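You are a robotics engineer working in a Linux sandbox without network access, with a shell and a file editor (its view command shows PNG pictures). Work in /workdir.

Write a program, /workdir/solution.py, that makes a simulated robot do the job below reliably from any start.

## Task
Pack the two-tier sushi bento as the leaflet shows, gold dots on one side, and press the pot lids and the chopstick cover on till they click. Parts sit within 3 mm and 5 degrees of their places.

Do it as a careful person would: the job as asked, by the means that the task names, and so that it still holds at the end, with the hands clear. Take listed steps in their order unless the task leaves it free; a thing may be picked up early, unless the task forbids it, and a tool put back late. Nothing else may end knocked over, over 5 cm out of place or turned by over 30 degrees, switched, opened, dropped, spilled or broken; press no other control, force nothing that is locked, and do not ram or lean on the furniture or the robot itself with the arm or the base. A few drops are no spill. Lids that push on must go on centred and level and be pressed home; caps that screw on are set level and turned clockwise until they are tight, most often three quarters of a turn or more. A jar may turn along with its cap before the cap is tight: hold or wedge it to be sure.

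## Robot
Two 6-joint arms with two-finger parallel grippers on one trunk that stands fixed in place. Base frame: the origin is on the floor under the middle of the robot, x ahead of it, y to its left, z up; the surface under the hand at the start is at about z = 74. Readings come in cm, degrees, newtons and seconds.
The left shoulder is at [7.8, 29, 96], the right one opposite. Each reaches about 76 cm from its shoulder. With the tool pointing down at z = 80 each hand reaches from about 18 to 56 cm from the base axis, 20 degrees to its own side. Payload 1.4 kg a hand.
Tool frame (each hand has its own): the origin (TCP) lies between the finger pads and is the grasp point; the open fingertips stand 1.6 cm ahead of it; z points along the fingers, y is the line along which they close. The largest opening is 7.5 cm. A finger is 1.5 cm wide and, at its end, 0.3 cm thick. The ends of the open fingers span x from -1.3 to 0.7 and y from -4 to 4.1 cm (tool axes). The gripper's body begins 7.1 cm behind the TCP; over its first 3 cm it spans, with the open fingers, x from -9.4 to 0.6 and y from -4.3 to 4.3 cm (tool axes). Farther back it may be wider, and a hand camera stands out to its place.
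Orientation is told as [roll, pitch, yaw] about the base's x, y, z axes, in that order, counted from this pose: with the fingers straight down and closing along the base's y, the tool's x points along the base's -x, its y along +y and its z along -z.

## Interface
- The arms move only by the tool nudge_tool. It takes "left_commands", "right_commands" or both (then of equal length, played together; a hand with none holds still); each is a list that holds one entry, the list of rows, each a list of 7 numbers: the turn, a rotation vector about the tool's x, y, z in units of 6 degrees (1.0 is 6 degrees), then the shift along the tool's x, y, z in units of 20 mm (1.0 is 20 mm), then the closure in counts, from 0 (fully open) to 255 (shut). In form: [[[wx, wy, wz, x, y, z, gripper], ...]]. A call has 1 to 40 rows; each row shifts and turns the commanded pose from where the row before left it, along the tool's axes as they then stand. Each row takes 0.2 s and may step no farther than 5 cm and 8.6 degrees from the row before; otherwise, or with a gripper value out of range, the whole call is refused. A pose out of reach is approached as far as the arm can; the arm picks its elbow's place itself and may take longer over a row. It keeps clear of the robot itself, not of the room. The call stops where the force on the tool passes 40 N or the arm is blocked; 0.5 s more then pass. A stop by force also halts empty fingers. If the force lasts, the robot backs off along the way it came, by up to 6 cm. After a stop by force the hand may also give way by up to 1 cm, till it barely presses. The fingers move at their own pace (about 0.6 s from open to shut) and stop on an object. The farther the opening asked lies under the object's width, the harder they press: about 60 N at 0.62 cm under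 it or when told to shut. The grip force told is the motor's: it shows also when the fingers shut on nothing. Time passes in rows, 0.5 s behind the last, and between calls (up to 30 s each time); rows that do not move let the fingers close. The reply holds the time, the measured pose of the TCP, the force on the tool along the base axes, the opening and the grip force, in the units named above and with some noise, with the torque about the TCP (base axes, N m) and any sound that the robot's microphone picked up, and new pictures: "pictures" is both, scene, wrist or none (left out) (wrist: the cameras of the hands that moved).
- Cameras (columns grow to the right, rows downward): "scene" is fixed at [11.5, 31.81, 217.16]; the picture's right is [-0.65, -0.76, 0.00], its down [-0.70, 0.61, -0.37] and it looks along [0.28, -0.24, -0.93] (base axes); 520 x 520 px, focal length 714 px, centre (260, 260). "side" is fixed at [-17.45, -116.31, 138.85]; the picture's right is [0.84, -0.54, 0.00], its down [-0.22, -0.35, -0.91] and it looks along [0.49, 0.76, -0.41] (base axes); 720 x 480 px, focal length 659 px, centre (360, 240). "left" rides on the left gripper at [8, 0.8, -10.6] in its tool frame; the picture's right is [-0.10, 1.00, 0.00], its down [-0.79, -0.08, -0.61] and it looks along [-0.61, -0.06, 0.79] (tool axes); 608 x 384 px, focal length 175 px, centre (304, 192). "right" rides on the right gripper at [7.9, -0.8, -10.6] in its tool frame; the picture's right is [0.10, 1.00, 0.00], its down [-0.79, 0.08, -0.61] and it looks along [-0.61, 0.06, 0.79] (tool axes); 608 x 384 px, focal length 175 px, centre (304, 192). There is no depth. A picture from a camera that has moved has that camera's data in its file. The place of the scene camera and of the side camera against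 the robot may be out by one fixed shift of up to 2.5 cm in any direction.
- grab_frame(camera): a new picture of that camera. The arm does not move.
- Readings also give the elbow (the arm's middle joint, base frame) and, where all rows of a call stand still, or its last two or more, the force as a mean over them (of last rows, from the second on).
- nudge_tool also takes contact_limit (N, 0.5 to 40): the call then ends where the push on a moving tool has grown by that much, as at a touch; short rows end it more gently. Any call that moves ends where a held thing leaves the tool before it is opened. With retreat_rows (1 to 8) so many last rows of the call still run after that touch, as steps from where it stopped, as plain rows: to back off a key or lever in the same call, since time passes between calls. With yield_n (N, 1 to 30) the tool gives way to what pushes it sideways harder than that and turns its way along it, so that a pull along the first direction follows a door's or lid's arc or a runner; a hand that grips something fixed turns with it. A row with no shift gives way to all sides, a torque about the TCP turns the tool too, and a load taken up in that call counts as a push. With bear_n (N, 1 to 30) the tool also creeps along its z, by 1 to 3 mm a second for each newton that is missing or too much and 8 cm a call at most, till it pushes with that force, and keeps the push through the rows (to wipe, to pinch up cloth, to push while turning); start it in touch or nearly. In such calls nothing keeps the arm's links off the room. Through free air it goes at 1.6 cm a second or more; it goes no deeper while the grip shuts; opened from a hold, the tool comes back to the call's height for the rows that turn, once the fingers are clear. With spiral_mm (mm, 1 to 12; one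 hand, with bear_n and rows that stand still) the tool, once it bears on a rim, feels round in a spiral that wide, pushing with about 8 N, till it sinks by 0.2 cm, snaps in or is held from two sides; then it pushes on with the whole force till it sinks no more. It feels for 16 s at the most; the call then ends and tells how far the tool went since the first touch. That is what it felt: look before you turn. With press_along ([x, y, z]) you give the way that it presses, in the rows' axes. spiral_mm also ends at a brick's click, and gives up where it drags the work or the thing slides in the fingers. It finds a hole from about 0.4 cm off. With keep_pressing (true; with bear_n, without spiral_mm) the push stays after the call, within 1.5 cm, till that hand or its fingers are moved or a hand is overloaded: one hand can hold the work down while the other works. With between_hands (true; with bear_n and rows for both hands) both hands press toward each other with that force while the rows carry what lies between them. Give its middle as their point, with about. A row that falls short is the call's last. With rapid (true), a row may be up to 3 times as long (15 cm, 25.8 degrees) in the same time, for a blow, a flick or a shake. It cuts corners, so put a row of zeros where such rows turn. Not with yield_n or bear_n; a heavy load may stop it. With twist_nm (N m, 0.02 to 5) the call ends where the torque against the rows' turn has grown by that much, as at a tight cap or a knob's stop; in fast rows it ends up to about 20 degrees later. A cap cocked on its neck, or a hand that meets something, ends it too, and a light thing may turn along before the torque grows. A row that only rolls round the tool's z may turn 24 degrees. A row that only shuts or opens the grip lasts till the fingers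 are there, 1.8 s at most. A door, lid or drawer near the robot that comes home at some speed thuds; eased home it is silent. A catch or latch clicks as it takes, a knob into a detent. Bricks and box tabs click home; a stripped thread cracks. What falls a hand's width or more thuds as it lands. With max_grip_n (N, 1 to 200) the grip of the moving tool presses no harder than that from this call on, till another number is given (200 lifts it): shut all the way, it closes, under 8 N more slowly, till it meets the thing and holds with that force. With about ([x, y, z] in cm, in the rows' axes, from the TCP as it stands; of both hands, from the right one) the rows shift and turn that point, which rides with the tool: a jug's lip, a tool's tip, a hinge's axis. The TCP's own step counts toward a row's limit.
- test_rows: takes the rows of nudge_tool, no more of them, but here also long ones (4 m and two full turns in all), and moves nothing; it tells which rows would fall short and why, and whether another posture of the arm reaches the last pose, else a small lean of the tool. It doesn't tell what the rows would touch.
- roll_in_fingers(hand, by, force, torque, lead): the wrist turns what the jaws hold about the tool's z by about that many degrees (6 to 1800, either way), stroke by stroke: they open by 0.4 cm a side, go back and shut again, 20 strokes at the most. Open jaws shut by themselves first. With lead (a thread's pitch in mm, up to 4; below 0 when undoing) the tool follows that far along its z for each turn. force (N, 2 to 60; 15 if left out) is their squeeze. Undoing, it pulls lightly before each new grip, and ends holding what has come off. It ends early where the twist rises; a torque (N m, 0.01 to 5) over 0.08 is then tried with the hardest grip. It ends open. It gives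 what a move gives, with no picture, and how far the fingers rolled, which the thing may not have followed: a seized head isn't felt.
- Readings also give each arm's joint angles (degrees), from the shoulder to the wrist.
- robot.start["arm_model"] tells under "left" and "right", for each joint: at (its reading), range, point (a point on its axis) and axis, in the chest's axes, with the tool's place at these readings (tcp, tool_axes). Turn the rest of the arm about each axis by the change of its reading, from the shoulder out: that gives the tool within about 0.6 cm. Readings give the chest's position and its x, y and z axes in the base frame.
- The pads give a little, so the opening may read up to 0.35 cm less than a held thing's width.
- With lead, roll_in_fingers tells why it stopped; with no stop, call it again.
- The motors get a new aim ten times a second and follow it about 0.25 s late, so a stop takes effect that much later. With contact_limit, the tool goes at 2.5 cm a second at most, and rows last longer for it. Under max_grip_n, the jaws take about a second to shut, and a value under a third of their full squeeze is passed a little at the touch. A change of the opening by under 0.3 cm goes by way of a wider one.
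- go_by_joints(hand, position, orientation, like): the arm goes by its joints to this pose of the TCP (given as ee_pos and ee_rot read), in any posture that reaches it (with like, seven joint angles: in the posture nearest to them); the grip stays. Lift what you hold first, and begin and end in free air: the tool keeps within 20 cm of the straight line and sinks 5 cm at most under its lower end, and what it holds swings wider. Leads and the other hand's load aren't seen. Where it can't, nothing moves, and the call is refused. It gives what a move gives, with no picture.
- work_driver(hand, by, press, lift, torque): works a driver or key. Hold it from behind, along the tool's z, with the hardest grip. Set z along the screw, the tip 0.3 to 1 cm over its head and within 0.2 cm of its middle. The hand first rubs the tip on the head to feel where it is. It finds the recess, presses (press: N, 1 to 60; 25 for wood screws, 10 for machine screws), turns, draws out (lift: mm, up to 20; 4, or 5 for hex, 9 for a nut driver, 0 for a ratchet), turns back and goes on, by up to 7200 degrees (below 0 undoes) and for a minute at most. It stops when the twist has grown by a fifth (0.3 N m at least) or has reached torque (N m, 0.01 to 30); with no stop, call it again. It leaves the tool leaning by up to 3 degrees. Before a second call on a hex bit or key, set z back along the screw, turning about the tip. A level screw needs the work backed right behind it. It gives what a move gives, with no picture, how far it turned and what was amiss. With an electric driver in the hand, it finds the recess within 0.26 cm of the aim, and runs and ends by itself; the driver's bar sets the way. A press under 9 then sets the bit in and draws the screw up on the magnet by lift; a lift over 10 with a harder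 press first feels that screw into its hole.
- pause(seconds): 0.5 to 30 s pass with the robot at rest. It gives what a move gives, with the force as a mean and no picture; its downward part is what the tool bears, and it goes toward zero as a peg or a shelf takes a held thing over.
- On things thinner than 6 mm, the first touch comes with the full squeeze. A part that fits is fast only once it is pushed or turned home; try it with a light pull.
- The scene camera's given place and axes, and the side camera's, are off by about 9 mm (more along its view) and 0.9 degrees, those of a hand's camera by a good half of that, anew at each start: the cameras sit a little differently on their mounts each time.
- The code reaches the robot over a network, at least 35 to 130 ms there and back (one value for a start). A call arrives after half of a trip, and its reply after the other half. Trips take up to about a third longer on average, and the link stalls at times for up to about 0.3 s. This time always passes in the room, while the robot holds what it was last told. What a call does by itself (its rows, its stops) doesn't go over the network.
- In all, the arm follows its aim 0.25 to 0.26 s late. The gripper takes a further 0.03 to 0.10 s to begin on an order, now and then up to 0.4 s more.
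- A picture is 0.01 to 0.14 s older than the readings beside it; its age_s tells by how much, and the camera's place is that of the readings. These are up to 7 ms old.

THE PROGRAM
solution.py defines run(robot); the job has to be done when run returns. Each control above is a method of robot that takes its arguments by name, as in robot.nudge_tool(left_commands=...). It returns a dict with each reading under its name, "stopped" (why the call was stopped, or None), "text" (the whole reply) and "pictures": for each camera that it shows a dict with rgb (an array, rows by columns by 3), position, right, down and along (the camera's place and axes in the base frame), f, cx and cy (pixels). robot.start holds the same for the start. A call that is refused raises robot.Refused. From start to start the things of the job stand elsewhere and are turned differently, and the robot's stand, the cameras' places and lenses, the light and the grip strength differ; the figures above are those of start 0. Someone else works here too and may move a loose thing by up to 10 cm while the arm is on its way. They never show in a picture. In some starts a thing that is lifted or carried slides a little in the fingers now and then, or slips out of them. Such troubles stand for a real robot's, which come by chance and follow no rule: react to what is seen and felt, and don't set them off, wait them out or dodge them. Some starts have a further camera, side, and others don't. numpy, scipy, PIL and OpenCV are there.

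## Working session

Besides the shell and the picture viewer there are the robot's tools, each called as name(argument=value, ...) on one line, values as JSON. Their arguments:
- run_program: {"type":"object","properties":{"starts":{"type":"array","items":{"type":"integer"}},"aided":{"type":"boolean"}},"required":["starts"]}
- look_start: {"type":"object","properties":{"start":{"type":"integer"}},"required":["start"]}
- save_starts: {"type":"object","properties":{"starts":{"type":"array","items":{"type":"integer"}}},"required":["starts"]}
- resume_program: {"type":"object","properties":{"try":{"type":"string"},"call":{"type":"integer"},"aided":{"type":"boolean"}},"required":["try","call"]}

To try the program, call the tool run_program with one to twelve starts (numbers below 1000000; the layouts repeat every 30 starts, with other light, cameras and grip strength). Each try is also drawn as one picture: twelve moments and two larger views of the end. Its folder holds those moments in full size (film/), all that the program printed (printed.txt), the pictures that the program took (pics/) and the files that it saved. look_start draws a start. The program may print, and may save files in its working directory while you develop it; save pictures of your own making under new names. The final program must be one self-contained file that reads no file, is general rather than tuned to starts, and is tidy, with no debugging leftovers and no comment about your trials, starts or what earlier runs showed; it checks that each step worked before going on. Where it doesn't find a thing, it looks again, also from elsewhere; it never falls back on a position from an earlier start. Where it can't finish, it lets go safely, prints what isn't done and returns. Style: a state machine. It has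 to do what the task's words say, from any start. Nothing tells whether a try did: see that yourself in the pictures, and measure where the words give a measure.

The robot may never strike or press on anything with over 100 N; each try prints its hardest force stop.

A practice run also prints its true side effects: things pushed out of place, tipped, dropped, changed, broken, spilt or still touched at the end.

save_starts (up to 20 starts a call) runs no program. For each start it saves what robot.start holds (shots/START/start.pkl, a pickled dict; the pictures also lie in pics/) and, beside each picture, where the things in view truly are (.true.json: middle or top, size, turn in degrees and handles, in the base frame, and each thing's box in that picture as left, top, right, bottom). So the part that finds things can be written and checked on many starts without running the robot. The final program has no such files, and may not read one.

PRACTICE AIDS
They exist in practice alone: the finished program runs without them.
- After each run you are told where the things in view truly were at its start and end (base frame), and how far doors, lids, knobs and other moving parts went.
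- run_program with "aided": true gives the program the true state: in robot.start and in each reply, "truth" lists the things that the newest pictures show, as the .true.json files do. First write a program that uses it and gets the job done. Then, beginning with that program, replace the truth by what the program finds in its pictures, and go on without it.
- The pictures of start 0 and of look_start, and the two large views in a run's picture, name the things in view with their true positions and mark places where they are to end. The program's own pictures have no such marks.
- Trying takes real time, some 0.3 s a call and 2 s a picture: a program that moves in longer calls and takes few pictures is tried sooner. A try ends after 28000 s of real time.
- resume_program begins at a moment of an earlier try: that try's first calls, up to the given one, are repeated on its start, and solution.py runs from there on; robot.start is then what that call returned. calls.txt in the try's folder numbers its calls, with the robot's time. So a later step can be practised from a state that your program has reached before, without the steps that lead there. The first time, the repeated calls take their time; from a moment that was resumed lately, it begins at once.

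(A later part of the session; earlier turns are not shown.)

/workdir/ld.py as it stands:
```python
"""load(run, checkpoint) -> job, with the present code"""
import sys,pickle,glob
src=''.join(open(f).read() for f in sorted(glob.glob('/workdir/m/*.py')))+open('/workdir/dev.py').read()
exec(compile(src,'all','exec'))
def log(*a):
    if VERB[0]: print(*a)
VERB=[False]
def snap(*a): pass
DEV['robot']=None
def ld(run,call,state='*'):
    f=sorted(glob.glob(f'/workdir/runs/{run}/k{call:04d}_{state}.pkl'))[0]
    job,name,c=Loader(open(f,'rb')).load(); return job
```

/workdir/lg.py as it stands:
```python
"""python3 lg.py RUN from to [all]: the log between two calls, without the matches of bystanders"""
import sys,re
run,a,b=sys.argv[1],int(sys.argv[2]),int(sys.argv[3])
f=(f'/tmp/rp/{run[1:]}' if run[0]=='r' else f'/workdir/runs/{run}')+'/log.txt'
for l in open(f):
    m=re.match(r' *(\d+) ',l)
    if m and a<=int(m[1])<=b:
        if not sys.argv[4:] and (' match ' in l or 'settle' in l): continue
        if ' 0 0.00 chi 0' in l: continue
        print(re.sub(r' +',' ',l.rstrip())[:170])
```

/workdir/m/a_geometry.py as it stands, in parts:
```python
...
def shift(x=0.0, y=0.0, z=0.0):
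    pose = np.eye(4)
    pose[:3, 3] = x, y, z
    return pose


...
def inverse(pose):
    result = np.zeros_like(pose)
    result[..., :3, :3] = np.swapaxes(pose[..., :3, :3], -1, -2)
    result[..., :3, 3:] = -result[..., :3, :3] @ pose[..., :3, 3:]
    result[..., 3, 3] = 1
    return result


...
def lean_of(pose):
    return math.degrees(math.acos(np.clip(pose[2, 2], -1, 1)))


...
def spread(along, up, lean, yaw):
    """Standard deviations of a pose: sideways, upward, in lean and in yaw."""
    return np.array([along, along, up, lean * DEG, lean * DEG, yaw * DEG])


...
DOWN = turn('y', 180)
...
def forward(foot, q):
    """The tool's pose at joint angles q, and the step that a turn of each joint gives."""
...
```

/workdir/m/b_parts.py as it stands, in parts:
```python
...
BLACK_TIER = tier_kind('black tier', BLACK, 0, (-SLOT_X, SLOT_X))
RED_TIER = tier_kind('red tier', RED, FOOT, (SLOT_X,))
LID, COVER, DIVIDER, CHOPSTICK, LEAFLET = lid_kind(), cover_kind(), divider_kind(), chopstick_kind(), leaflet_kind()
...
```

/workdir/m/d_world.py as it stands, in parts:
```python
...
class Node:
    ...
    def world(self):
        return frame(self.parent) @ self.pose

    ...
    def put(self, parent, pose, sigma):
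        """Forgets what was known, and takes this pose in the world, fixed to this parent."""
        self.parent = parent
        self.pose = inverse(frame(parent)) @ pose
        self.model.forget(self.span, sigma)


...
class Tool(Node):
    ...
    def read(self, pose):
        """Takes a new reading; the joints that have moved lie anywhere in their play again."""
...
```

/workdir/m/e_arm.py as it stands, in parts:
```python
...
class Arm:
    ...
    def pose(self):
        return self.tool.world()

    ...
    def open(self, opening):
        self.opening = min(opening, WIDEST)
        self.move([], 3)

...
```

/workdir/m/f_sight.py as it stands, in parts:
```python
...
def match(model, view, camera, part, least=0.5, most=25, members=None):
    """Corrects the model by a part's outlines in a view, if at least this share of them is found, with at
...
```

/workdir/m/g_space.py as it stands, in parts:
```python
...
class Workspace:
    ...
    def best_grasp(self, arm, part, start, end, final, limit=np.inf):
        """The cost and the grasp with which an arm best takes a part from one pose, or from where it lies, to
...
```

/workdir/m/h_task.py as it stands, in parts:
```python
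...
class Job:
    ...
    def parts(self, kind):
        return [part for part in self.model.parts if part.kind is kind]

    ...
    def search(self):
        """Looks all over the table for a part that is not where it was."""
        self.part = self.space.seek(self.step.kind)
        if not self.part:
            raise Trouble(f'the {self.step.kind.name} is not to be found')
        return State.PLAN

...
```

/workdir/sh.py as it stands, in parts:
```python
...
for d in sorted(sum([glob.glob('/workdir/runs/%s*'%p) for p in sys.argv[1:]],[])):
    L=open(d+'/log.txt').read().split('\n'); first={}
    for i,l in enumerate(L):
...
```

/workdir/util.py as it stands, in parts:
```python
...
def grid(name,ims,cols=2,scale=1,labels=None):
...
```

```bash
cd /workdir && export OMP_NUM_THREADS=1 && cat > /tmp/cov.py <<'E'
import sys,re
from ld import *
runs=sorted(glob.glob('/workdir/runs/03[235]_start*'))
seen=set()
for r in runs[::-1][int(sys.argv[1])::2]:
    run=r.split('/')[-1]
    t=open(r+'/log.txt').read()
    m=re.search(r' *(\d+) STATE PLAN 20 red tier',t)
    if not m: continue
    j=ld(run,int(m[1]),'PLAN'); s=j.space
    c=j.parts(COVER)
    if not c: print(run,'no cover'); continue
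    c=c[0]; bt=j.parts(BLACK_TIER)[0]
    def cost(final):
        o=[s.best_grasp(a,c,None,c.world(),final) for a in s.arms]; k=min(o,key=lambda x:x[0]); return '%.1f/%s'%(k[0], '%.0f'%lean_of(k[1].pose@DOWN) if k[1] else '-')
    a=cost(False)
    rt,lid=j.parts(RED_TIER)[0],j.parts(LID)[0]
    rt.put(None,bt.world()@shift(z=3.6),spread(.1,.1,1,1)); b=cost(False); lid.put(None,bt.world()@shift(z=7.8),spread(.1,.1,1,1))
    rel=(inverse(bt.world())@c.world())[:2,3]
    lf=j.parts(LEAFLET)[0]
    print(run,'low',a,'two',b,'full',cost(False),cost(True),'rel',rel.round(1),c.world()[:2,3].round(0),'leaf %.1f'%(inverse(lf.world())@c.world())[1,3],'drags',len(re.findall('DRAW_NEARER 20 chopstick cover',t)),'tr',len(re.findall('TROUBLE.*cover',t)),flush=True)
E
(python /tmp/cov.py 0 > /tmp/c0.txt 2>&1 & python /tmp/cov.py 1 > /tmp/c1.txt 2>&1; wait); cat /tmp/c0.txt /tmp/c1.txt | sort -t t -k3 -n | cut -c1-150
```

```text
033_start1 low inf/- two inf/- full inf/- inf/- rel [ 1.9 12.6] [ 65. -21.] leaf -13.9 drags 2 tr 1
033_start2 low inf/- two inf/- full inf/- inf/- rel [-0.7 13.5] [ 67. -25.] leaf -16.9 drags 2 tr 0
032_start3 low inf/- two inf/- full inf/- inf/- rel [-2.3 12.8] [ 62. -20.] leaf -16.1 drags 2 tr 0
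032_start5 low inf/- two inf/- full inf/- inf/- rel [-2.7 12.1] [ 58. -24.] leaf -13.7 drags 1 tr 0
032_start7 low inf/- two inf/- full inf/- inf/- rel [-5.3 17.9] [ 64. -12.] leaf -16.1 drags 0 tr 0
032_start8 low 6.8/40 two 6.8/40 full 6.8/40 13.0/40 rel [ 0.4 17. ] [ 59. -11.] leaf -16.5 drags 0 tr 0
032_start10 low 1.4/15 two 1.4/15 full 1.4/15 1.4/15 rel [ 0.6 15.3] [ 58. -26.] leaf -17.5 drags 0 tr 0
033_start13 low inf/- two inf/- full inf/- inf/- rel [ 4.4 13.2] [ 61. -27.] leaf -18.5 drags 0 tr 0
032_start14 low inf/- two inf/- full inf/- inf/- rel [ 1.  14.6] [ 59. -26.] leaf -16.5 drags 0 tr 0
033_start15 low inf/- two inf/- full inf/- inf/- rel [ 1. 14.] [ 60. -21.] leaf -16.9 drags 0 tr 0
033_start16 low inf/- two inf/- full inf/- inf/- rel [-0.9 15.6] [ 67. -18.] leaf -19.3 drags 0 tr 0
033_start18 low inf/- two inf/- full inf/- inf/- rel [ 3.  12.4] [ 67. -17.] leaf -15.3 drags 0 tr 0
032_start20 low 1.8/15 two 1.8/15 full 1.8/15 1.8/15 rel [ 4.4 16.2] [ 57. -29.] leaf -17.7 drags 0 tr 0
033_start21 low inf/- two inf/- full inf/- inf/- rel [ 0.9 12.8] [ 60. -25.] leaf -15.7 drags 2 tr 1
032_start22 low 4.0/46 two 8.3/50 full 8.3/50 20.5/50 rel [-1.3 15.7] [ 57. -10.] leaf -17.8 drags 0 tr 0
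032_start23 low 5.8/50 two 5.8/50 full 5.8/50 16.1/46 rel [ 1.2 13.2] [ 56. -10.] leaf -15.8 drags 0 tr 0
033_start24 low 12.7/50 two inf/- full inf/- inf/- rel [ 1.1 14.9] [ 62. -34.] leaf -17.1 drags 0 tr 0
033_start25 low inf/- two inf/- full inf/- inf/- rel [-0.8 13.7] [ 62. -13.] leaf -15.0 drags 1 tr 0
032_start26 low inf/- two inf/- full inf/- inf/- rel [ 7.  14.1] [ 62. -37.] leaf -14.1 drags 2 tr 0
033_start27 low 7.3/5 two 6.3/15 full 6.3/15 6.3/15 rel [ 4.9 11. ] [ 54. -17.] leaf -16.7 drags 0 tr 0
033_start28 low inf/- two inf/- full inf/- inf/- rel [-0.6 15. ] [ 64. -10.] leaf -13.6 drags 0 tr 0
035_start30 low inf/- two inf/- full inf/- inf/- rel [ 1.5 12.7] [ 64. -10.] leaf -17.9 drags 3 tr 1
035_start33 low inf/- two inf/- full inf/- inf/- rel [-2.3 12.9] [ 63. -21.] leaf -16.3 drags 1 tr 0
035_start34 low inf/- two inf/- full inf/- inf/- rel [-1.4 14. ] [ 61. -14.] leaf -17.6 drags 15 tr 9
035_start36 low inf/- two inf/- full inf/- inf/- rel [ 6.7 17.3] [ 60. -20.] leaf -14.2 drags 0 tr 0
035_start39 low inf/- two inf/- full inf/- inf/- rel [ 0.4 14.7] [ 62. -29.] leaf -14.9 drags 1 tr 0
035_start41 low 2.3/25 two 4.3/33 full 4.4/33 7.6/33 rel [-0.2 13.3] [ 58. -12.] leaf -16.1 drags 0 tr 0
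035_start47 low 23.6/50 two 23.6/50 full 23.6/50 35.9/50 rel [-1.4 15.4] [ 63. -32.] leaf -15.6 drags 0 tr 0
035_start48 low inf/- two inf/- full inf/- inf/- rel [ 3.1 12.7] [ 67. -17.] leaf -15.5 drags 3 tr 2
035_start49 low 0.9/5 two 0.9/5 full 0.9/5 0.9/5 rel [-2.3 13.5] [ 51. -22.] leaf -18.2 drags 0 tr 0
035_start59 low 7.0/46 two 6.0/50 full 6.0/50 11.0/25 rel [-1.5 15.1] [ 63. -19.] leaf -17.5 drags 0 tr 0
```

```bash
cd /workdir && export OMP_NUM_THREADS=1 && cat > /tmp/dr.py <<'E'
import re,glob
for r in sorted(glob.glob('/workdir/runs/03[235]_start*')):
    t=open(r+'/log.txt').read().split('STATE ')
    for k,b in enumerate(t):
        if b.startswith('DRAW_NEARER 20 chopstick cover'):
            d=re.search(r'(\d+) drag (\d+) \[(.*?)\] \[(.*?)\] \[(.*?)\]',b)
            if not d: continue
            st=re.findall(r'dragged \[(.*?)\] \[(.*?)\]',b)
            z=[float(a.split()[2]) for a,_ in st]; lag=[round(float(e.split()[1]),1) for _,e in st]
            print(r[-11:],d[1],'n',d[2],'q',[round(float(x)) for x in d[3].split()],'way',[round(float(x)) for x in d[5].split()[:2]],'z',z[:1],z[-1:],len(z),'lag',lag[:7],'T' if 'TROUBLE' in b else '')
E
python /tmp/dr.py; cat m/e_arm.py
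```

```text
032_start26 1487 n 10 q [-22, 57, 62, 27, 10, -72] way [-9, -17] z [-0.28] [-0.29] 9 lag [0.2, 0.0, 0.0, -0.0, 0.0, -0.0, -0.0] 
032_start26 1532 n 4 q [-29, 54, 66, 21, -3, 27] way [-6, 0] z [0.1] [0.07] 3 lag [-0.3, -0.2, -0.3] 
/032_start3 1633 n 14 q [-16, 85, 20, 54, 58, -29] way [-10, -23] z [-0.16] [-1.84] 7 lag [0.6, -0.0, -0.0, 0.1, 0.4, 0.5, 10.1] 
/032_start3 1675 n 14 q [-19, 80, 39, 30, 69, -36] way [-10, -21] z [-0.26] [-0.15] 13 lag [-0.0, -0.2, -0.1, -0.1, -0.1, 0.0, -0.0] 
/032_start5 1643 n 15 q [-4, 58, 53, 56, -9, -85] way [-8, -23] z [-0.18] [-0.16] 14 lag [0.1, 0.1, 0.0, -0.1, 0.0, 0.0, 0.0] 
/033_start1 1775 n 17 q [-10, 66, 52, 22, 42, 8] way [-12, -21] z [-1.53] [-1.46] 6 lag [0.0, -0.0, -0.1, 0.1, 0.1, 0.0] T
/033_start1 1823 n 16 q [-14, 70, 54, 9, 49, -25] way [-12, -21] z [0.14] [0.1] 15 lag [0.4, 0.2, 0.2, 0.0, 0.0, 0.1, 0.0] 
/033_start2 1858 n 17 q [-12, 77, 23, 52, 35, 12] way [-16, -22] z [0.12] [-1.46] 13 lag [0.2, 0.2, 0.2, 0.1, -0.0, 0.0, 0.1] 
/033_start2 1916 n 6 q [-20, 55, 70, 17, -2, 54] way [-11, 0] z [0.02] [-0.07] 5 lag [-0.1, -0.2, -0.3, -0.2, -0.3] 
033_start21 1630 n 14 q [-18, 66, 50, 45, 53, 31] way [-9, -19] z [-1.33] [-1.46] 6 lag [0.3, 0.1, 0.0, 0.1, 0.0, 0.0] T
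033_start21 1678 n 13 q [-14, 67, 41, 59, 23, -40] way [-9, -19] z [0.01] [-0.07] 12 lag [0.1, 0.0, 0.0, 0.1, 0.0, 0.0, -0.0] 
033_start25 1402 n 10 q [2, 56, 63, 35, 10, -71] way [-5, -18] z [-0.18] [-0.29] 9 lag [0.1, 0.1, 0.1, 0.0, 0.0, 0.0, 0.1] 
035_start30 2240 n 13 q [0, 66, 52, 23, 43, 10] way [-8, -19] z [-1.46] [-1.5] 3 lag [2.2, 0.3, 3.3] 
035_start30 2272 n 14 q [1, 62, 57, 26, 41, 13] way [-9, -21] z [-1.48] [-1.56] 3 lag [0.1, 3.6, 2.4] T
035_start30 2318 n 14 q [-2, 65, 56, 22, 45, -17] way [-9, -21] z [0.03] [0.03] 13 lag [0.0, 0.3, 0.2, 0.1, 0.1, 0.1, 0.1] 
035_start33 1577 n 14 q [-17, 85, 27, 41, 65, -33] way [-10, -23] z [-0.15] [-0.29] 13 lag [0.3, 0.1, 0.0, 0.0, 0.0, 0.0, 0.0] 
035_start34 1865 n 13 q [-6, 77, 28, 60, 54, 30] way [-10, -23] z [-1.4] [-1.51] 5 lag [-0.1, -0.1, 0.1, 0.1, -0.0] 
035_start34 1905 n 13 q [-6, 81, 20, 63, 54, 29] way [-10, -21] z [] [] 0 lag [] T
035_start34 1919 n 13 q [-6, 78, 26, 60, 54, 30] way [-10, -23] z [-1.49] [-1.49] 1 lag [0.1] 
035_start34 1955 n 12 q [-3, 61, 54, 46, 12, -73] way [-9, -19] z [-1.99] [-1.99] 4 lag [0.0, 0.0, 0.0, 0.0] 
035_start34 1990 n 13 q [-6, 79, 23, 62, 54, 29] way [-10, -23] z [-1.46] [-1.46] 1 lag [0.0] 
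035_start34 2020 n 12 q [-4, 61, 54, 46, 12, -73] way [-9, -19] z [-2.02] [-1.99] 3 lag [0.0, 0.0, 0.0] 
035_start34 2053 n 13 q [-6, 79, 23, 62, 54, 29] way [-10, -23] z [-1.3] [-1.47] 4 lag [3.9, 0.6, 0.4, 0.2] T
035_start34 2100 n 13 q [-6, 78, 26, 60, 54, 29] way [-10, -23] z [-1.54] [-1.54] 1 lag [0.0] 
035_start39 1895 n 14 q [-23, 79, 31, 47, 59, -2] way [-13, -21] z [0.13] [0.13] 13 lag [0.1, 0.1, 0.1, -0.0, 0.1, 0.1, 0.1] 
035_start48 2218 n 14 q [-2, 60, 62, 12, 27, 22] way [-12, -20] z [-1.4] [-1.53] 6 lag [-0.4, 0.2, 0.2, 0.7, -0.5, -0.0] T
035_start48 2270 n 14 q [-5, 62, 62, 7, 31, -8] way [-12, -18] z [-1.45] [-1.53] 5 lag [0.1, 0.0, 0.0, -0.0, -0.0] T
035_start48 2347 n 14 q [0, 65, 46, 42, 2, -88] way [-11, -20] z [-0.18] [-0.16] 13 lag [0.1, -0.0, 0.0, 0.1, 0.1, 0.0, 0.0] 


# ------------------------------------------------------------------------------------- the arms

# Joint angles at which an arm is out of the overhead camera's view, and out of the other arm's way.
ASIDE = np.array([-85, -20, 105, 85, 0, 0])
REST = {'right': ASIDE, 'left': np.array([0, -25, 65, 80, 0, 0])}


class Trouble(Exception):
    """Something did not go as planned."""


def camera_pose(picture):
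    pose = shift(*picture['position'])
    pose[:3, :3] = Rotation.from_matrix(np.array([picture[axis] for axis in ('right', 'down', 'along')]).T).as_matrix()
    return pose


def miss(pose, goal):
    """How far a pose is from a goal: sideways, upward and in degrees."""
    offset = pose[:3, 3] - goal[:3, 3]
    return norm(offset[:2]), offset[2], norm(step_of(inverse(goal) @ pose)[3:]) / DEG


class Arm:
    """One arm with its hand and camera. Poses are true ones, as far as the model knows them; aim is
    the commanded pose, which the soft joints trail: by sag in free air, and by their friction."""

    def __init__(self, robot, model, side):
        self.robot, self.side = robot, side
        self.foot = (6.0, 30.0 if side == 'left' else -30.0)
        self.tool = Tool(model, self.foot)
        self.take(robot.start)
        self.aim, self.opening = self.tool.reading, WIDEST
        mount = inverse(self.aim) @ camera_pose(robot.start['pictures'][side])
        self.camera = Node(model, self.tool, mount, spread(0.3, 0.6, 0.5, 0.5))
        self.gain, self.held, self.clicks, self.aim_known = None, None, 0, True
        self.sag, self.friction = np.zeros(6), np.zeros(6)

    def take(self, reply):
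        pose = shift(*reply[self.side + '_ee_pos'])
        pose[:3, :3] = Rotation.from_euler('xyz', reply[self.side + '_ee_rot'], degrees=True).as_matrix()
        self.tool.read(pose @ DOWN)
        self.reply, self.width = reply, reply[self.side + '_width']

    def pose(self):
        return self.tool.world()

    def bearing(self, point):
        return math.degrees(math.atan2(point[1] - self.foot[1], point[0] - self.foot[0]))

    def reach(self):
        """How far out the tool is, as a share of the usual. The farther, the more the arm gives and trails."""
        return max(math.dist(self.tool.reading[:2, 3], self.foot) / 48, 1)

    def trailing(self):
        return JOINT_FRICTION * [1, self.reach(), 1, 1, 1, 1]

    def play(self, aims, hold=1, **options):
        """Commands these poses in turn, and holds the last for some rows. Tells why it stopped, if it did."""
        way, closure = [self.aim], float(np.clip(255 * (1 - self.opening / WIDEST), 0, 255))
        for aim in aims:
            step = step_of(inverse(way[-1]) @ aim)
            count = math.ceil(max(norm(step[:3]) / 4.5, norm(step[3:]) / (8 * DEG), 1))
            way += [way[-1] @ pose_of(step * (k + 1) / count) for k in range(count)]
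        way += [way[-1]] * hold
        for change in np.diff(backward(self.foot, np.array(way)), axis=0):
            self.friction = np.clip(self.friction + change, -self.trailing(), self.trailing())
        steps = [step_of(inverse(a) @ b) for a, b in zip(way, way[1:])]
        rows = [[*map(float, step[3:] / (6 * DEG)), *map(float, step[:3] / 2), closure] for step in steps]
        for first in range(0, len(rows), 40):
            self.take(self.robot.nudge_tool(**{self.side + '_commands': [rows[first:first + 40]]}, **options))
            self.clicks += sum(str(self.reply.get('heard')).count(sound) for sound in ('snap', 'click'))
            stopped = self.reply['stopped'] or next((key for key in self.reply if 'out of reach' in key), None)
            self.aim = self.tool.reading if stopped else way[min(first + 40, len(rows))]
            if stopped:
                self.aim_known = False
                return stopped
        return None

    def move(self, aims, hold=1, **options):
        stopped = self.play(aims, hold, **options)
        if stopped:
            raise Trouble(f'the {self.side} arm stopped: {stopped}')

    def is_free(self):
        """Notes that the hand touches nothing, so that its sag is known."""
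        self.sag = backward(self.foot, self.aim) - self.tool.angles - self.friction

    def held_off(self):
        """How far the tool is held off the pose that it would take in free air: sideways and upward,
        as it would be by the same force at the usual reach."""
        free = forward(self.foot, backward(self.foot, self.aim) - self.sag - self.friction)[0]
        return np.array(miss(self.tool.reading, free)[:2]) / self.reach() ** 2

    def ease(self):
        """Takes the aim back, so that the arm no longer pushes."""
        step = step_of(inverse(self.aim) @ forward(self.foot, np.clip(self.tool.angles + self.sag, JOINT_LOW, JOINT_HIGH))[0])
        count = math.ceil(norm(step[:3]) + 1)
        self.move([self.aim @ pose_of(step * (k + 1) / count) for k in range(count)])
        self.friction = np.zeros(6)

    def swing(self, waypoints):
        """Goes through free air by way of these joint angles."""
        aims = [self.aim]
        for q in waypoints:
            start = backward(self.foot, aims[-1])
            poses = [forward(self.foot, between)[0] for between in np.linspace(start, q, 7)]
            steps = np.array([step_of(inverse(a) @ b) for a, b in zip(poses, poses[1:])])
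            count = math.ceil(6 * max(norm(steps[:, :3]).max() / 3, norm(steps[:, 3:]).max() / (7 * DEG)) + 1e-6)
            aims += [forward(self.foot, between)[0] for between in [*np.linspace(start, q, count + 1)[1:], q]]
        self.move(aims[1:], 2)
        log('  swing', self.side, len(aims), self.tool.angles, 'lead', self.aim[:3, 3] - self.tool.reading[:3, 3])  #D
        if not self.aim_known:
            self.aim, self.aim_known = self.tool.reading, True
        aside, above, _ = miss(self.tool.reading, self.aim)
        limit = (3 if self.held and self.held.kind.large else 2) * self.reach()
        if aside > limit or not -0.2 - limit < above < 2 or any('leant on' in key for key in self.reply):
            self.ease()
            if norm(miss(self.tool.reading, self.aim)[:2]) > 2:
                self.aim = self.tool.reading
            raise Trouble(f'the {self.side} hand is held back')
        self.is_free()

    def line(self, pose, pace):
        """The aims that take the tool straight to a pose, with the aim as far ahead as it is now;
        joints that turn back first have their friction taken up."""
        end = self.tool.reading_for(pose) @ inverse(self.tool.reading) @ self.aim
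        step = step_of(inverse(self.aim) @ end)
        if norm(step[3:]) > 25 * DEG:
            raise Trouble(f'the {self.side} hand would have to turn close to things')
        count = math.ceil(max(norm(step[:3]) / pace, norm(step[3:]) / (4 * DEG)) + 1e-6)
        angles = backward(self.foot, np.array([self.aim @ pose_of(step * (k + 1) / count) for k in range(count)]))
        change = angles[-1] - backward(self.foot, self.aim)
        angles += (np.abs(change) > 0.25) * (self.trailing() * np.sign(change) - self.friction)
        return [forward(self.foot, q)[0] for q in np.clip(angles, JOINT_LOW, JOINT_HIGH)]

    def slide(self, pose, pace=1.0):
        self.move(self.line(pose, pace))

    def settle(self, pose, sideways=0.05, upward=0.1):
        """Corrects the aim till the tool is at the pose, as near as friction allows. Tells whether its way was free."""
        for _ in range(7):
            aside, above, turned = miss(self.pose(), pose)
            log('    settle', step_of(inverse(pose) @ self.pose()) * [1, 1, 1, 57, 57, 57], self.aim[:3, 3] - self.tool.reading[:3, 3])  #D
            if aside < sideways and abs(above) < upward and turned < 8 * sideways:
                break
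            self.slide(pose)
            if norm(self.held_off()) > 1.2:
                log('    settle held back', self.aim[:3, 3] - self.tool.reading[:3, 3])  #D
                self.ease()
                return False
        return True

    def rise(self, height):
        """Goes straight up by this much."""
        start = self.pose()
        for goal in (0.8, height, height):
            if miss(self.pose(), start)[1] < goal - 0.4:
                self.slide(shift(z=goal) @ start, 0.5)
                log('    rise', (self.pose() - start)[:3, 3])  #D

    def descend(self, pose, height, stride=0.6):
        """Goes down over a pose till it is that high above it, or meets something. Tells whether it got there."""
        above, forces = miss(self.pose(), pose)[1], [self.reply[self.side + '_force'][2]]
        for _ in range(10 + 2 * abs(int((above - height) / stride))):
            if above < height + 0.15:
                return True
            goal = max(above - stride, height)
            self.slide(shift(z=goal) @ pose, 0.4)
            before, above, (aside, held) = above, miss(self.pose(), pose)[1], self.held_off()
            forces.append(self.reply[self.side + '_force'][2])
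            log('    descend %.2f aside %.2f held %.2f %.2f' % (above, miss(self.pose(), pose)[0], aside, held), self.reply[self.side + '_force'])  #D
            if max(aside, held) > 1.4 or (before - above < stride / 2 and held > 0.7 and forces[-1] > np.median(forces[:-1]) + 2.5):
                break
            if above < goal + 0.05 and math.hypot(aside, held) < 0.4:
                self.is_free()
        self.ease()
        return False

    def loaded(self, pose, point, force):
        """The aim at which the tool, reading this pose, pushes with a force at one of its points."""
        angles = backward(self.foot, pose)
        torques = forward(self.foot, angles)[1].T @ np.r_[force, np.cross(place(pose, point[None])[0], force)]
        return forward(self.foot, angles + self.sag + torques / JOINT_STIFFNESS)[0]

    def push(self, point, force, travel):
        """Pushes straight down at a point of the tool, harder and harder, till something clicks, the force
        is reached or the tool has gone that far; then eases off."""
        clicks, start = self.clicks, self.pose()
        for load in np.arange(4, force + 1, 3):
            aim = self.loaded(self.tool.reading, point, -load * UP)
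            self.move([self.aim @ pose_of(step_of(inverse(self.aim) @ aim) / 2), aim])
            log('    push', load, (self.pose() - start)[:3, 3], self.reply[self.side + '_force'], self.reply[self.side + '_moment'], self.clicks)  #D
            if self.clicks > clicks or miss(self.pose(), start)[1] < -travel or miss(self.pose(), start)[0] > 0.8:
                break
        self.ease()

    def stroke(self, pose, force):
        """Draws the fingertips to a pose, as they press on something."""
        start, end = self.tool.reading, self.tool.reading_for(pose)
        step, way = step_of(inverse(start) @ end), (end - start)[:3, 3]
        self.move([self.loaded(start @ pose_of(step * share), FINGERTIP * UP, force * (0.25 * way / norm(way) * (share > 0) - UP))
                   for share in np.linspace(0, 1, 2 + int(norm(way) / 0.4))])

    def open(self, opening):
        self.opening = min(opening, WIDEST)
        self.move([], 3)

    def shut(self, squeeze):
        self.opening = 0.0
        self.move([], 6, max_grip_n=squeeze)

    def picture(self):
        self.move([], 1, pictures='wrist')
        return self.reply['pictures'][self.side]

    def view(self, picture):
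        view = View(picture, self.gain, self.camera.world())
        hide_gripper(view, inverse(self.camera.pose), self.width)
        return view
```

```bash
cd /workdir && export OMP_NUM_THREADS=1 && python lg.py 035_start34 1860 1888 all | grep -v "route\|settle" | cut -c1-130; python lg.py 035_start48 2212 2242 all | grep  "snap\|match chopstick cover" | cut -c1-130;  python lg.py 035_start30 2236 2262 all | grep  "snap\|match chopstick cover" | cut -c1-130
```

```text
1860 match lid 109 0.91 chi 1 blur 2.3 [ 0.1 0.08 -0.02 0.03 0.06 -0.32]
1860 match chopstick 128 0.56 chi 0 blur 2.3 [-0.05 0.01 -0.03 0.8 -0.26 -0.3 ]
1860 ends 0 0.0 0.81 1.84 1.00/2.17
1860 match chopstick cover 40 1.00 chi 1 blur 0.5 [-0.03 -0.03 0.02 -0.05 0.05 0.01]
1860 match chopstick 107 0.87 chi 0 blur 0.5 [-0.01 -0.02 0.01 0.06 0.01 0.04]
1860 ends 0 0.2 0.71 1.25 0.93/2.07
1860 snap 346 ['lid', 'chopstick'] [True, True]
1860 TRUTH lid [-0.31 0.08 0.15] yaw 0.6 lean 0.0/0
1860 CHECK chopstick [-0.07 0.05 0.11 0.9 -0.26 -0.36]
1860 flat [-0.05 0.08] 0.09 0.2
1860 TRUTH lid [-0.31 0.08 0.15] yaw 0.6 lean 0.0/0
1860 STATE CHOOSE 20 chopstick real 2664
1860 STATE LOCATE 20 chopstick cover real 2664
1861 swing right 11 [14.27 56.65 28.76 77.65 2.42 -0.93] lead [-0.1 0.23 0.06]
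1862 match chopstick cover 61 1.00 chi 2 blur 1.9 [-0.11 -0.25 0.13 -0.31 -0.01 -0.09]
1862 match lid 75 0.93 chi 2 blur 1.1 [-0.04 0.05 0.01 -0.03 0.02 -0.11]
1862 match chopstick 73 0.80 chi 2 blur 0.7 [ 0.01 0.07 -0.01 0.04 0.12 -0.01]
1862 ends 1 -2.6 0.29 0.25 0.29/0.70
1862 match chopstick 107 0.32 chi 1 blur 0.5 [ 0.01 0.03 -0. 0.05 -0.01 -0.05]
1862 snap 347 ['chopstick cover'] [True]
1862 STATE PLAN 20 chopstick cover real 2666
1863 swing right 35 [-83.72 -19.22 103.94 84.98 -0.48 -0.97] lead [-0.39 0.42 -0.24]
1864 swing left 23 [-85.69 -20.57 105.45 84.52 -0.04 0.88] lead [0.29 0.03 0.04]
1865 STATE DRAW_NEARER 20 chopstick cover real 2681
1865 drag 13 [-6.22 76.81 27.72 59.7 54.11 29.51] [-0.91 -9.62 2.99] [ -9.64 -23.25 0. ]
1867 swing left 23 [ -0.38 -25.83 66.03 80.3 0.07 0.04] lead [0.42 0.15 0.38]
1868 swing right 35 [-6.61 76.35 21.5 67.3 53.8 30.53] lead [-0.29 0.5 0.03]
1869 match chopstick cover 82 0.71 chi 9 blur 2.1 [-0.63 -0.49 0.19 -0.62 0.28 -0.61]
1869 match lid 23 0.04 chi 3 blur 1.0 [-0.11 -0. -0.1 0.19 0.01 0.22]
1869 match red tier 52 0.89 chi 9 blur 1.1 [-0.09 0.01 -0.22 0.52 0.02 0.6 ]
1869 snap 348 ['chopstick cover'] [True]
1873 descend 1.99 aside 0.10 held 0.05 0.48 [-0.9, 0.4, 0.0]
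1874 descend 1.41 aside 0.11 held 0.11 0.34 [-1.2, 0.2, 0.6]
1875 match chopstick cover 83 0.94 chi 4 blur 2.2 [-0.43 -0.29 0.07 -0.34 0.24 -0.3 ]
1875 match black tier 0 0.00 chi 4 blur 1.1 [-0.01 0.03 -0.13 0.33 0. 0.19]
1875 match lid 0 0.00 chi 7 blur 1.0 [-0.25 -0.06 -0.1 0.12 0. 0.35]
1875 match red tier 23 0.90 chi 0 blur 1.1 [-0.03 0.01 -0.04 0.11 -0.01 -0. ]
1875 snap 349 ['chopstick cover'] [True]
1878 descend 1.55 aside 0.20 held 0.16 0.19 [-1.0, 0.4, -0.1]
1879 descend 0.83 aside 0.14 held 0.28 -0.07 [2.6, -1.6, -0.4]
1880 descend 0.29 aside 0.17 held 0.09 -0.08 [-1.0, 0.7, -0.4]
1881 descend 0.27 aside 0.23 held 0.16 0.28 [-0.8, 0.0, 0.3]
1882 descend 0.29 aside 0.33 held 0.40 0.56 [2.7, -0.4, 0.9]
1883 descend 0.23 aside 0.12 held 0.50 0.87 [0.4, 0.0, 1.9]
1884 descend 0.18 aside 0.17 held 0.65 1.13 [-0.5, 0.4, 3.9]
1887 match chopstick cover 74 0.59 chi 3 blur 3.3 [-0.42 -0.28 -0.18 0.37 -0.01 -0.14]
1887 match black tier 25 0.93 chi 1 blur 1.5 [ 0.19 0.11 -0.03 0.18 -0.07 -0.31]
1887 match lid 20 0.90 chi 0 blur 1.1 [-0.04 -0.01 0.01 -0.03 0. 0.03]
1887 match red tier 19 1.00 chi 2 blur 0.8 [ 0.08 0.03 -0.02 0.09 -0.02 -0.24]
1887 snap 350 ['chopstick cover'] [True]
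1887 dragged [ 0.18 -0.19 -1.4 ] [ 0.22 -0.15 -0. ] [-0.6, 2.0, 1.8]
2213 snap 379 ['lid', 'chopstick'] [True, True]
2215 match chopstick cover 50 1.00 chi 0 blur 1.7 [-0.11 0.07 -0.1 0.14 0.04 -0.07]
2215 snap 380 ['chopstick cover'] [True]
2222 match chopstick cover 61 0.92 chi 1 blur 2.3 [ 0.12 -0.01 0.08 -0.01 -0.15 0.05]
2222 snap 381 ['chopstick cover'] [True]
2228 match chopstick cover 59 0.97 chi 1 blur 2.3 [ 0.16 0.01 0.01 -0.07 0.1 0.25]
2228 snap 382 ['chopstick cover'] [True]
2239 match chopstick cover 57 0.45 chi 1 blur 3.5 [-0.26 -0.08 -0.1 0.04 0.16 0.41]
2239 match chopstick cover 62 0.62 chi 3 blur 4.9 [-0.77 -0.49 -0.1 0.05 0.15 0.79]
2239 snap 383 ['chopstick cover'] [True]
2241 match chopstick cover 76 0.44 chi 1 blur 4.7 [ 0.02 -0.33 0.01 -0.06 0.1 0.27]
2241 match chopstick cover 77 0.60 chi 1 blur 5.8 [ 0.01 -0.54 0.01 -0.06 0.1 0.32]
2241 match chopstick cover 78 0.71 chi 1 blur 13.8 [ 0.12 -1.43 -0.01 -0.02 0.08 0.25]
2241 snap 384 ['chopstick cover'] [True]
2237 match chopstick cover 44 1.00 chi 0 blur 1.7 [-0.12 0. -0.08 0.06 0.1 -0.02]
2237 snap 396 ['chopstick cover'] [True]
2244 match chopstick cover 48 0.86 chi 0 blur 2.3 [ 0.18 0.06 0.06 -0.05 -0.05 0.18]
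2244 snap 397 ['chopstick cover'] [True]
2248 match chopstick cover 50 0.90 chi 0 blur 2.1 [ 0.05 -0.04 0.09 -0.19 0.01 0.11]
2248 snap 398 ['chopstick cover'] [True]
2258 match chopstick cover 56 0.33 chi 2 blur 3.5 [ 0.08 0.37 -0.16 0.19 0.05 -1.19]
2258 match chopstick cover 53 0.31 chi 7 blur 4.9 [ 0.87 1.12 -0.1 0.12 0.06 -2.01]
2258 match chopstick cover 50 0.66 chi 3 blur 13.1 [ 2.19 0.6 -0.12 0.11 0.1 0.45]
2258 snap 399 ['chopstick cover'] [True]
2260 match chopstick cover 54 0.54 chi 6 blur 5.2 [ 0.42 0.81 -0.01 -0.17 0.21 -0.99]
2260 snap 400 ['chopstick cover'] [True]
2262 match chopstick cover 64 0.48 chi 1 blur 5.1 [ 0.07 0.24 -0.05 -0.08 0.15 1.87]
2262 match chopstick cover 63 0.48 chi 1 blur 6.0 [ 0.05 0.24 -0.05 -0.06 0.13 1.79]
2262 match chopstick cover 45 0.94 chi 5 blur 13.2 [ 3.29 0.56 -0.03 -0.06 0.13 0.63]
2262 snap 401 ['chopstick cover'] [True]
```

```bash
cd /workdir && export OMP_NUM_THREADS=1 && python - <<'E'
import cv2
from util import grid
ims=[]
for r,n in (('035_start34',349),('035_start34',350),('035_start48',382),('035_start48',383),('035_start30',398),('035_start30',399)):
    im=cv2.imread(f'runs/{r}/s{n:03d}.jpg')[...,::-1]; ims.append(im[100:500,300:950])
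grid('a',ims,2,1)
E
```

```text
(no output)
```

View /workdir/v/a.png

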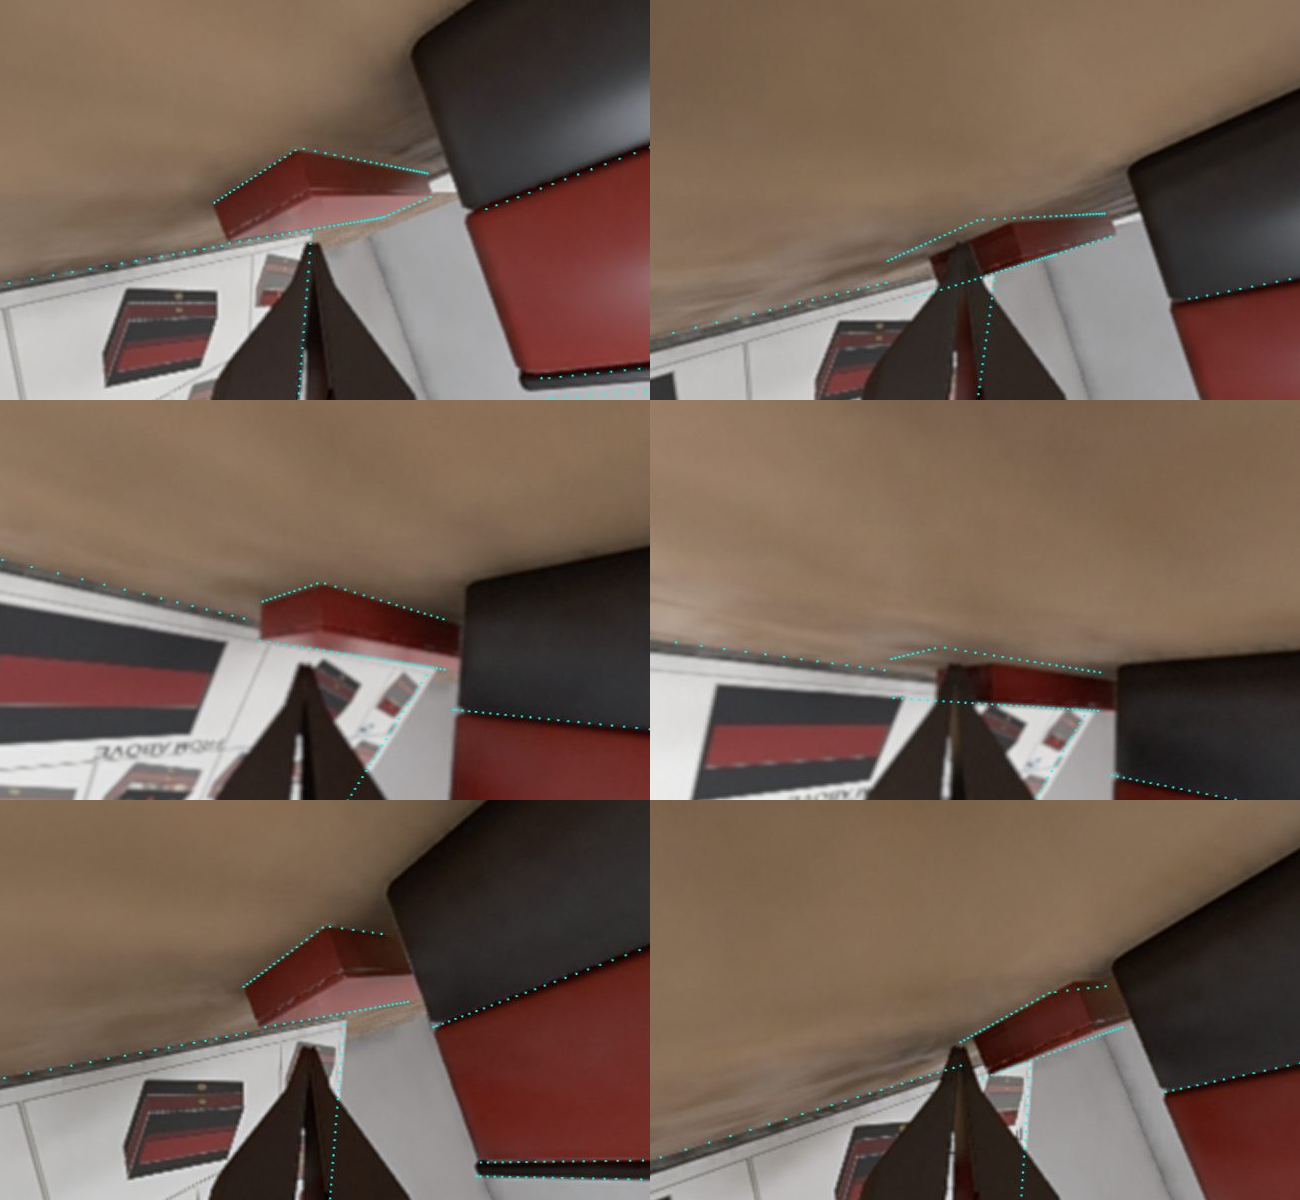

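```bash
cd /workdir && export OMP_NUM_THREADS=1 && cat > /tmp/dr2.py <<'E'
import re,glob
from ld import *
rows=[]
for r in sorted(glob.glob('/workdir/runs/0[23]?_start*')):
    try: t=open(r+'/log.txt').read().split('STATE ')
    except: continue
    for k,b in enumerate(t):
        if b.startswith('DRAW_NEARER 20 '):
            name=re.match(r'DRAW_NEARER 20 (.*) real',b)[1]
            d=re.search(r'(\d+) drag (\d+) \[(.*?)\] \[(.*?)\] \[(.*?)\]',b)
            st=re.findall(r'dragged \[(.*?)\] \[(.*?)\]',b)
            if not d or not st: continue
            q=np.array([float(x) for x in d[3].split()]); R=forward((6.,-30.),q)[0][:3,:3]; down=-R[2]
            z=[float(a.split()[2]) for a,_ in st]; lag=[np.hypot(*map(float,e.split()[:2])) for _,e in st]
            good=sum(zz>-0.9 for zz in z)
            rows.append((name[-5:],round(down[0],2),round(down[1],2),round(down[2],2),r[-11:],int(d[2])-1,len(z),good,round(float(np.sum(lag)),1),z[0]))
for row in sorted(rows):
    if row[0]=='cover' or int(row[4].split('_')[0][-2:])>=29: print(*row)
E
python /tmp/dr2.py
```

```text
 ball -0.02 -0.34 0.94 032_start14 2 2 2 0.3 -0.09
 maki -0.09 0.94 0.34 /033_start1 3 3 3 0.4 -0.02
 maki -0.02 0.97 0.24 033_start15 4 4 4 0.5 -0.1
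 maki 0.02 0.96 0.28 033_start13 8 8 8 0.6 0.0
 maki 0.02 0.96 0.28 033_start13 9 2 2 1.6 -0.17
 maki 0.05 0.95 0.32 032_start14 4 4 4 1.3 -0.04
 maki 0.43 -0.76 0.49 029_start17 6 3 3 1.2 0.24
 maki 0.45 -0.78 0.43 029_start17 4 3 3 1.2 0.3
 maki 0.45 -0.78 0.43 029_start17 5 2 2 1.2 0.3
 maki 0.48 0.74 0.48 035_start47 5 5 5 0.9 0.28
 maki 0.52 -0.78 0.34 /033_start1 6 6 6 0.6 0.22
 roll -0.03 -0.95 0.3 /029_start9 5 5 5 1.4 0.51
 roll -0.03 -0.95 0.3 035_start39 6 6 6 1.6 -0.14
 roll 0.23 -0.32 0.92 033_start18 1 1 0 1.4 -2.22
 roll 0.29 -0.43 0.86 034_start18 1 1 1 0.3 0.29
 roll 0.34 -0.55 0.76 033_start28 9 9 9 2.3 -0.77
 roll 0.35 -0.53 0.77 033_start18 3 3 0 2.6 -2.19
 roll 0.35 -0.52 0.78 034_start18 1 1 0 0.0 -2.29
 roll 0.38 -0.54 0.75 033_start16 1 1 1 0.3 0.06
 roll 0.38 -0.53 0.75 033_start16 1 1 1 0.3 0.12
 roll 0.38 -0.53 0.76 033_start16 1 1 1 0.2 0.08
 roll 0.38 -0.53 0.76 033_start16 1 1 1 0.3 0.13
 roll 0.38 -0.53 0.76 033_start16 1 1 1 0.3 0.13
 roll 0.4 0.03 0.92 033_start18 1 1 0 0.3 -1.93
 roll 0.4 0.03 0.92 033_start18 1 1 0 1.3 -2.59
 roll 0.41 -0.58 0.71 033_start16 1 1 1 0.2 0.09
 roll 0.41 -0.58 0.71 033_start16 1 1 1 0.3 0.12
 roll 0.45 -0.69 0.57 033_start18 9 8 8 1.2 -0.73
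 roll 0.45 -0.69 0.57 033_start18 10 9 9 2.8 -0.83
 roll 0.49 -0.75 0.44 029_start18 6 4 4 0.5 -0.66
 roll 0.49 -0.75 0.45 033_start18 1 1 1 0.3 -0.33
 roll 0.49 0.75 0.44 033_start24 17 11 11 2.6 -0.06
 roll 0.51 -0.83 0.24 029_start18 12 8 8 2.7 -0.66
 roll 0.51 -0.83 0.25 033_start18 14 13 12 2.9 -0.68
 roll 0.51 -0.25 0.82 034_start18 1 1 1 0.2 0.22
 roll 0.59 -0.3 0.75 029_start11 4 4 0 0.6 -1.25
 roll 0.59 -0.27 0.76 033_start16 1 1 0 0.0 -2.57
 roll 0.74 -0.38 0.56 029_start18 1 1 1 0.7 -0.84
cover -0.09 -0.37 0.92 035_start34 11 3 0 0.0 -2.02
cover -0.09 -0.37 0.92 035_start34 11 4 0 0.0 -1.99
cover -0.07 -0.44 0.89 033_start21 12 12 12 5.2 0.01
cover -0.06 -0.95 0.3 /032_start3 13 13 13 3.5 -0.26
cover -0.06 -0.93 0.37 035_start33 13 13 13 4.9 -0.15
cover -0.06 -0.87 0.49 /032_start3 13 7 1 12.6 -0.16
cover -0.02 -0.58 0.81 026_start18 13 10 10 3.8 -0.32
cover -0.01 -0.48 0.88 033_start25 9 9 9 2.9 -0.18
cover -0.01 -0.46 0.89 035_start48 13 13 13 4.8 -0.18
cover 0.01 -0.65 0.76 /028_start1 13 13 13 4.6 -0.31
cover 0.01 -0.6 0.8 /026_start1 16 13 13 3.9 -0.33
cover 0.03 -0.57 0.82 032_start26 9 9 9 3.5 -0.28
cover 0.03 -0.41 0.91 /029_start6 10 10 10 3.5 -0.37
cover 0.17 -0.21 0.96 /032_start5 14 14 14 4.2 -0.18
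cover 0.27 0.4 0.87 /028_start4 5 5 5 2.3 -0.07
cover 0.3 0.53 0.79 /026_start1 4 4 4 2.5 0.03
cover 0.31 0.48 0.82 /026_start2 4 4 4 2.5 -0.07
cover 0.31 0.5 0.81 026_start18 5 5 5 3.1 -0.12
cover 0.34 0.52 0.78 /033_start2 5 5 5 2.7 0.02
cover 0.35 -0.81 0.48 /029_start9 12 12 12 3.9 0.09
cover 0.35 -0.81 0.48 035_start39 13 13 13 3.9 0.13
cover 0.41 -0.72 0.57 035_start30 13 13 13 3.2 0.03
cover 0.43 -0.75 0.51 /029_start0 14 14 14 4.8 0.14
cover 0.45 -0.77 0.44 /033_start1 15 15 15 5.5 0.14
cover 0.48 -0.42 0.77 /028_start4 14 12 10 8.0 0.13
cover 0.48 -0.26 0.83 /028_start1 3 3 3 2.3 0.1
cover 0.55 0.28 0.78 /028_start2 5 5 5 3.0 0.13
cover 0.55 0.32 0.77 032_start26 3 3 3 2.1 0.1
cover 0.57 -0.39 0.72 /026_start2 15 13 13 4.1 0.07
cover 0.57 -0.39 0.72 /028_start2 16 14 12 7.4 0.08
cover 0.57 -0.39 0.72 /033_start2 16 13 12 5.3 0.12
cover 0.62 -0.55 0.56 035_start34 12 1 0 0.0 -1.54
cover 0.62 -0.55 0.56 035_start34 12 4 0 5.2 -1.3
cover 0.62 -0.54 0.56 035_start34 12 1 0 0.0 -1.46
cover 0.62 -0.54 0.56 035_start34 12 1 0 0.1 -1.49
cover 0.62 -0.54 0.56 035_start34 12 5 0 0.8 -1.4
cover 0.67 -0.48 0.57 033_start21 13 6 0 0.8 -1.33
cover 0.67 -0.4 0.62 035_start30 13 3 0 6.4 -1.48
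cover 0.7 -0.44 0.56 035_start48 13 5 0 0.9 -1.45
cover 0.71 -0.42 0.57 /029_start0 14 3 0 6.4 -1.5
cover 0.71 -0.42 0.57 035_start30 12 3 0 6.5 -1.46
cover 0.72 -0.41 0.56 /033_start1 16 6 0 1.2 -1.53
cover 0.78 -0.03 0.62 035_start48 13 6 0 3.4 -1.4
i pot 0.02 -0.95 0.3 033_start13 6 6 6 0.4 -0.09
i pot 0.04 0.9 0.42 033_start21 3 3 3 0.3 -0.12
i pot 0.04 0.9 0.42 033_start21 3 3 3 0.4 -0.11
i pot 0.04 0.9 0.43 029_start21 3 3 3 0.3 -0.17
i pot 0.44 -0.79 0.43 029_start21 5 5 5 0.5 0.05
t lid 0.04 0.9 0.43 /029_start9 6 6 6 0.0 -0.36
t lid 0.05 0.9 0.43 035_start39 8 8 8 0.0 -0.35
t lid 0.05 0.94 0.35 033_start15 6 6 6 0.0 -0.18
t lid 0.46 -0.78 0.43 033_start13 2 2 2 0.2 0.08
t lid 0.47 0.77 0.44 029_start18 2 2 2 0.6 0.15
t lid 0.47 0.77 0.44 033_start18 3 3 3 1.1 0.18
t lid 0.47 0.77 0.44 035_start48 3 3 3 0.7 0.16
```

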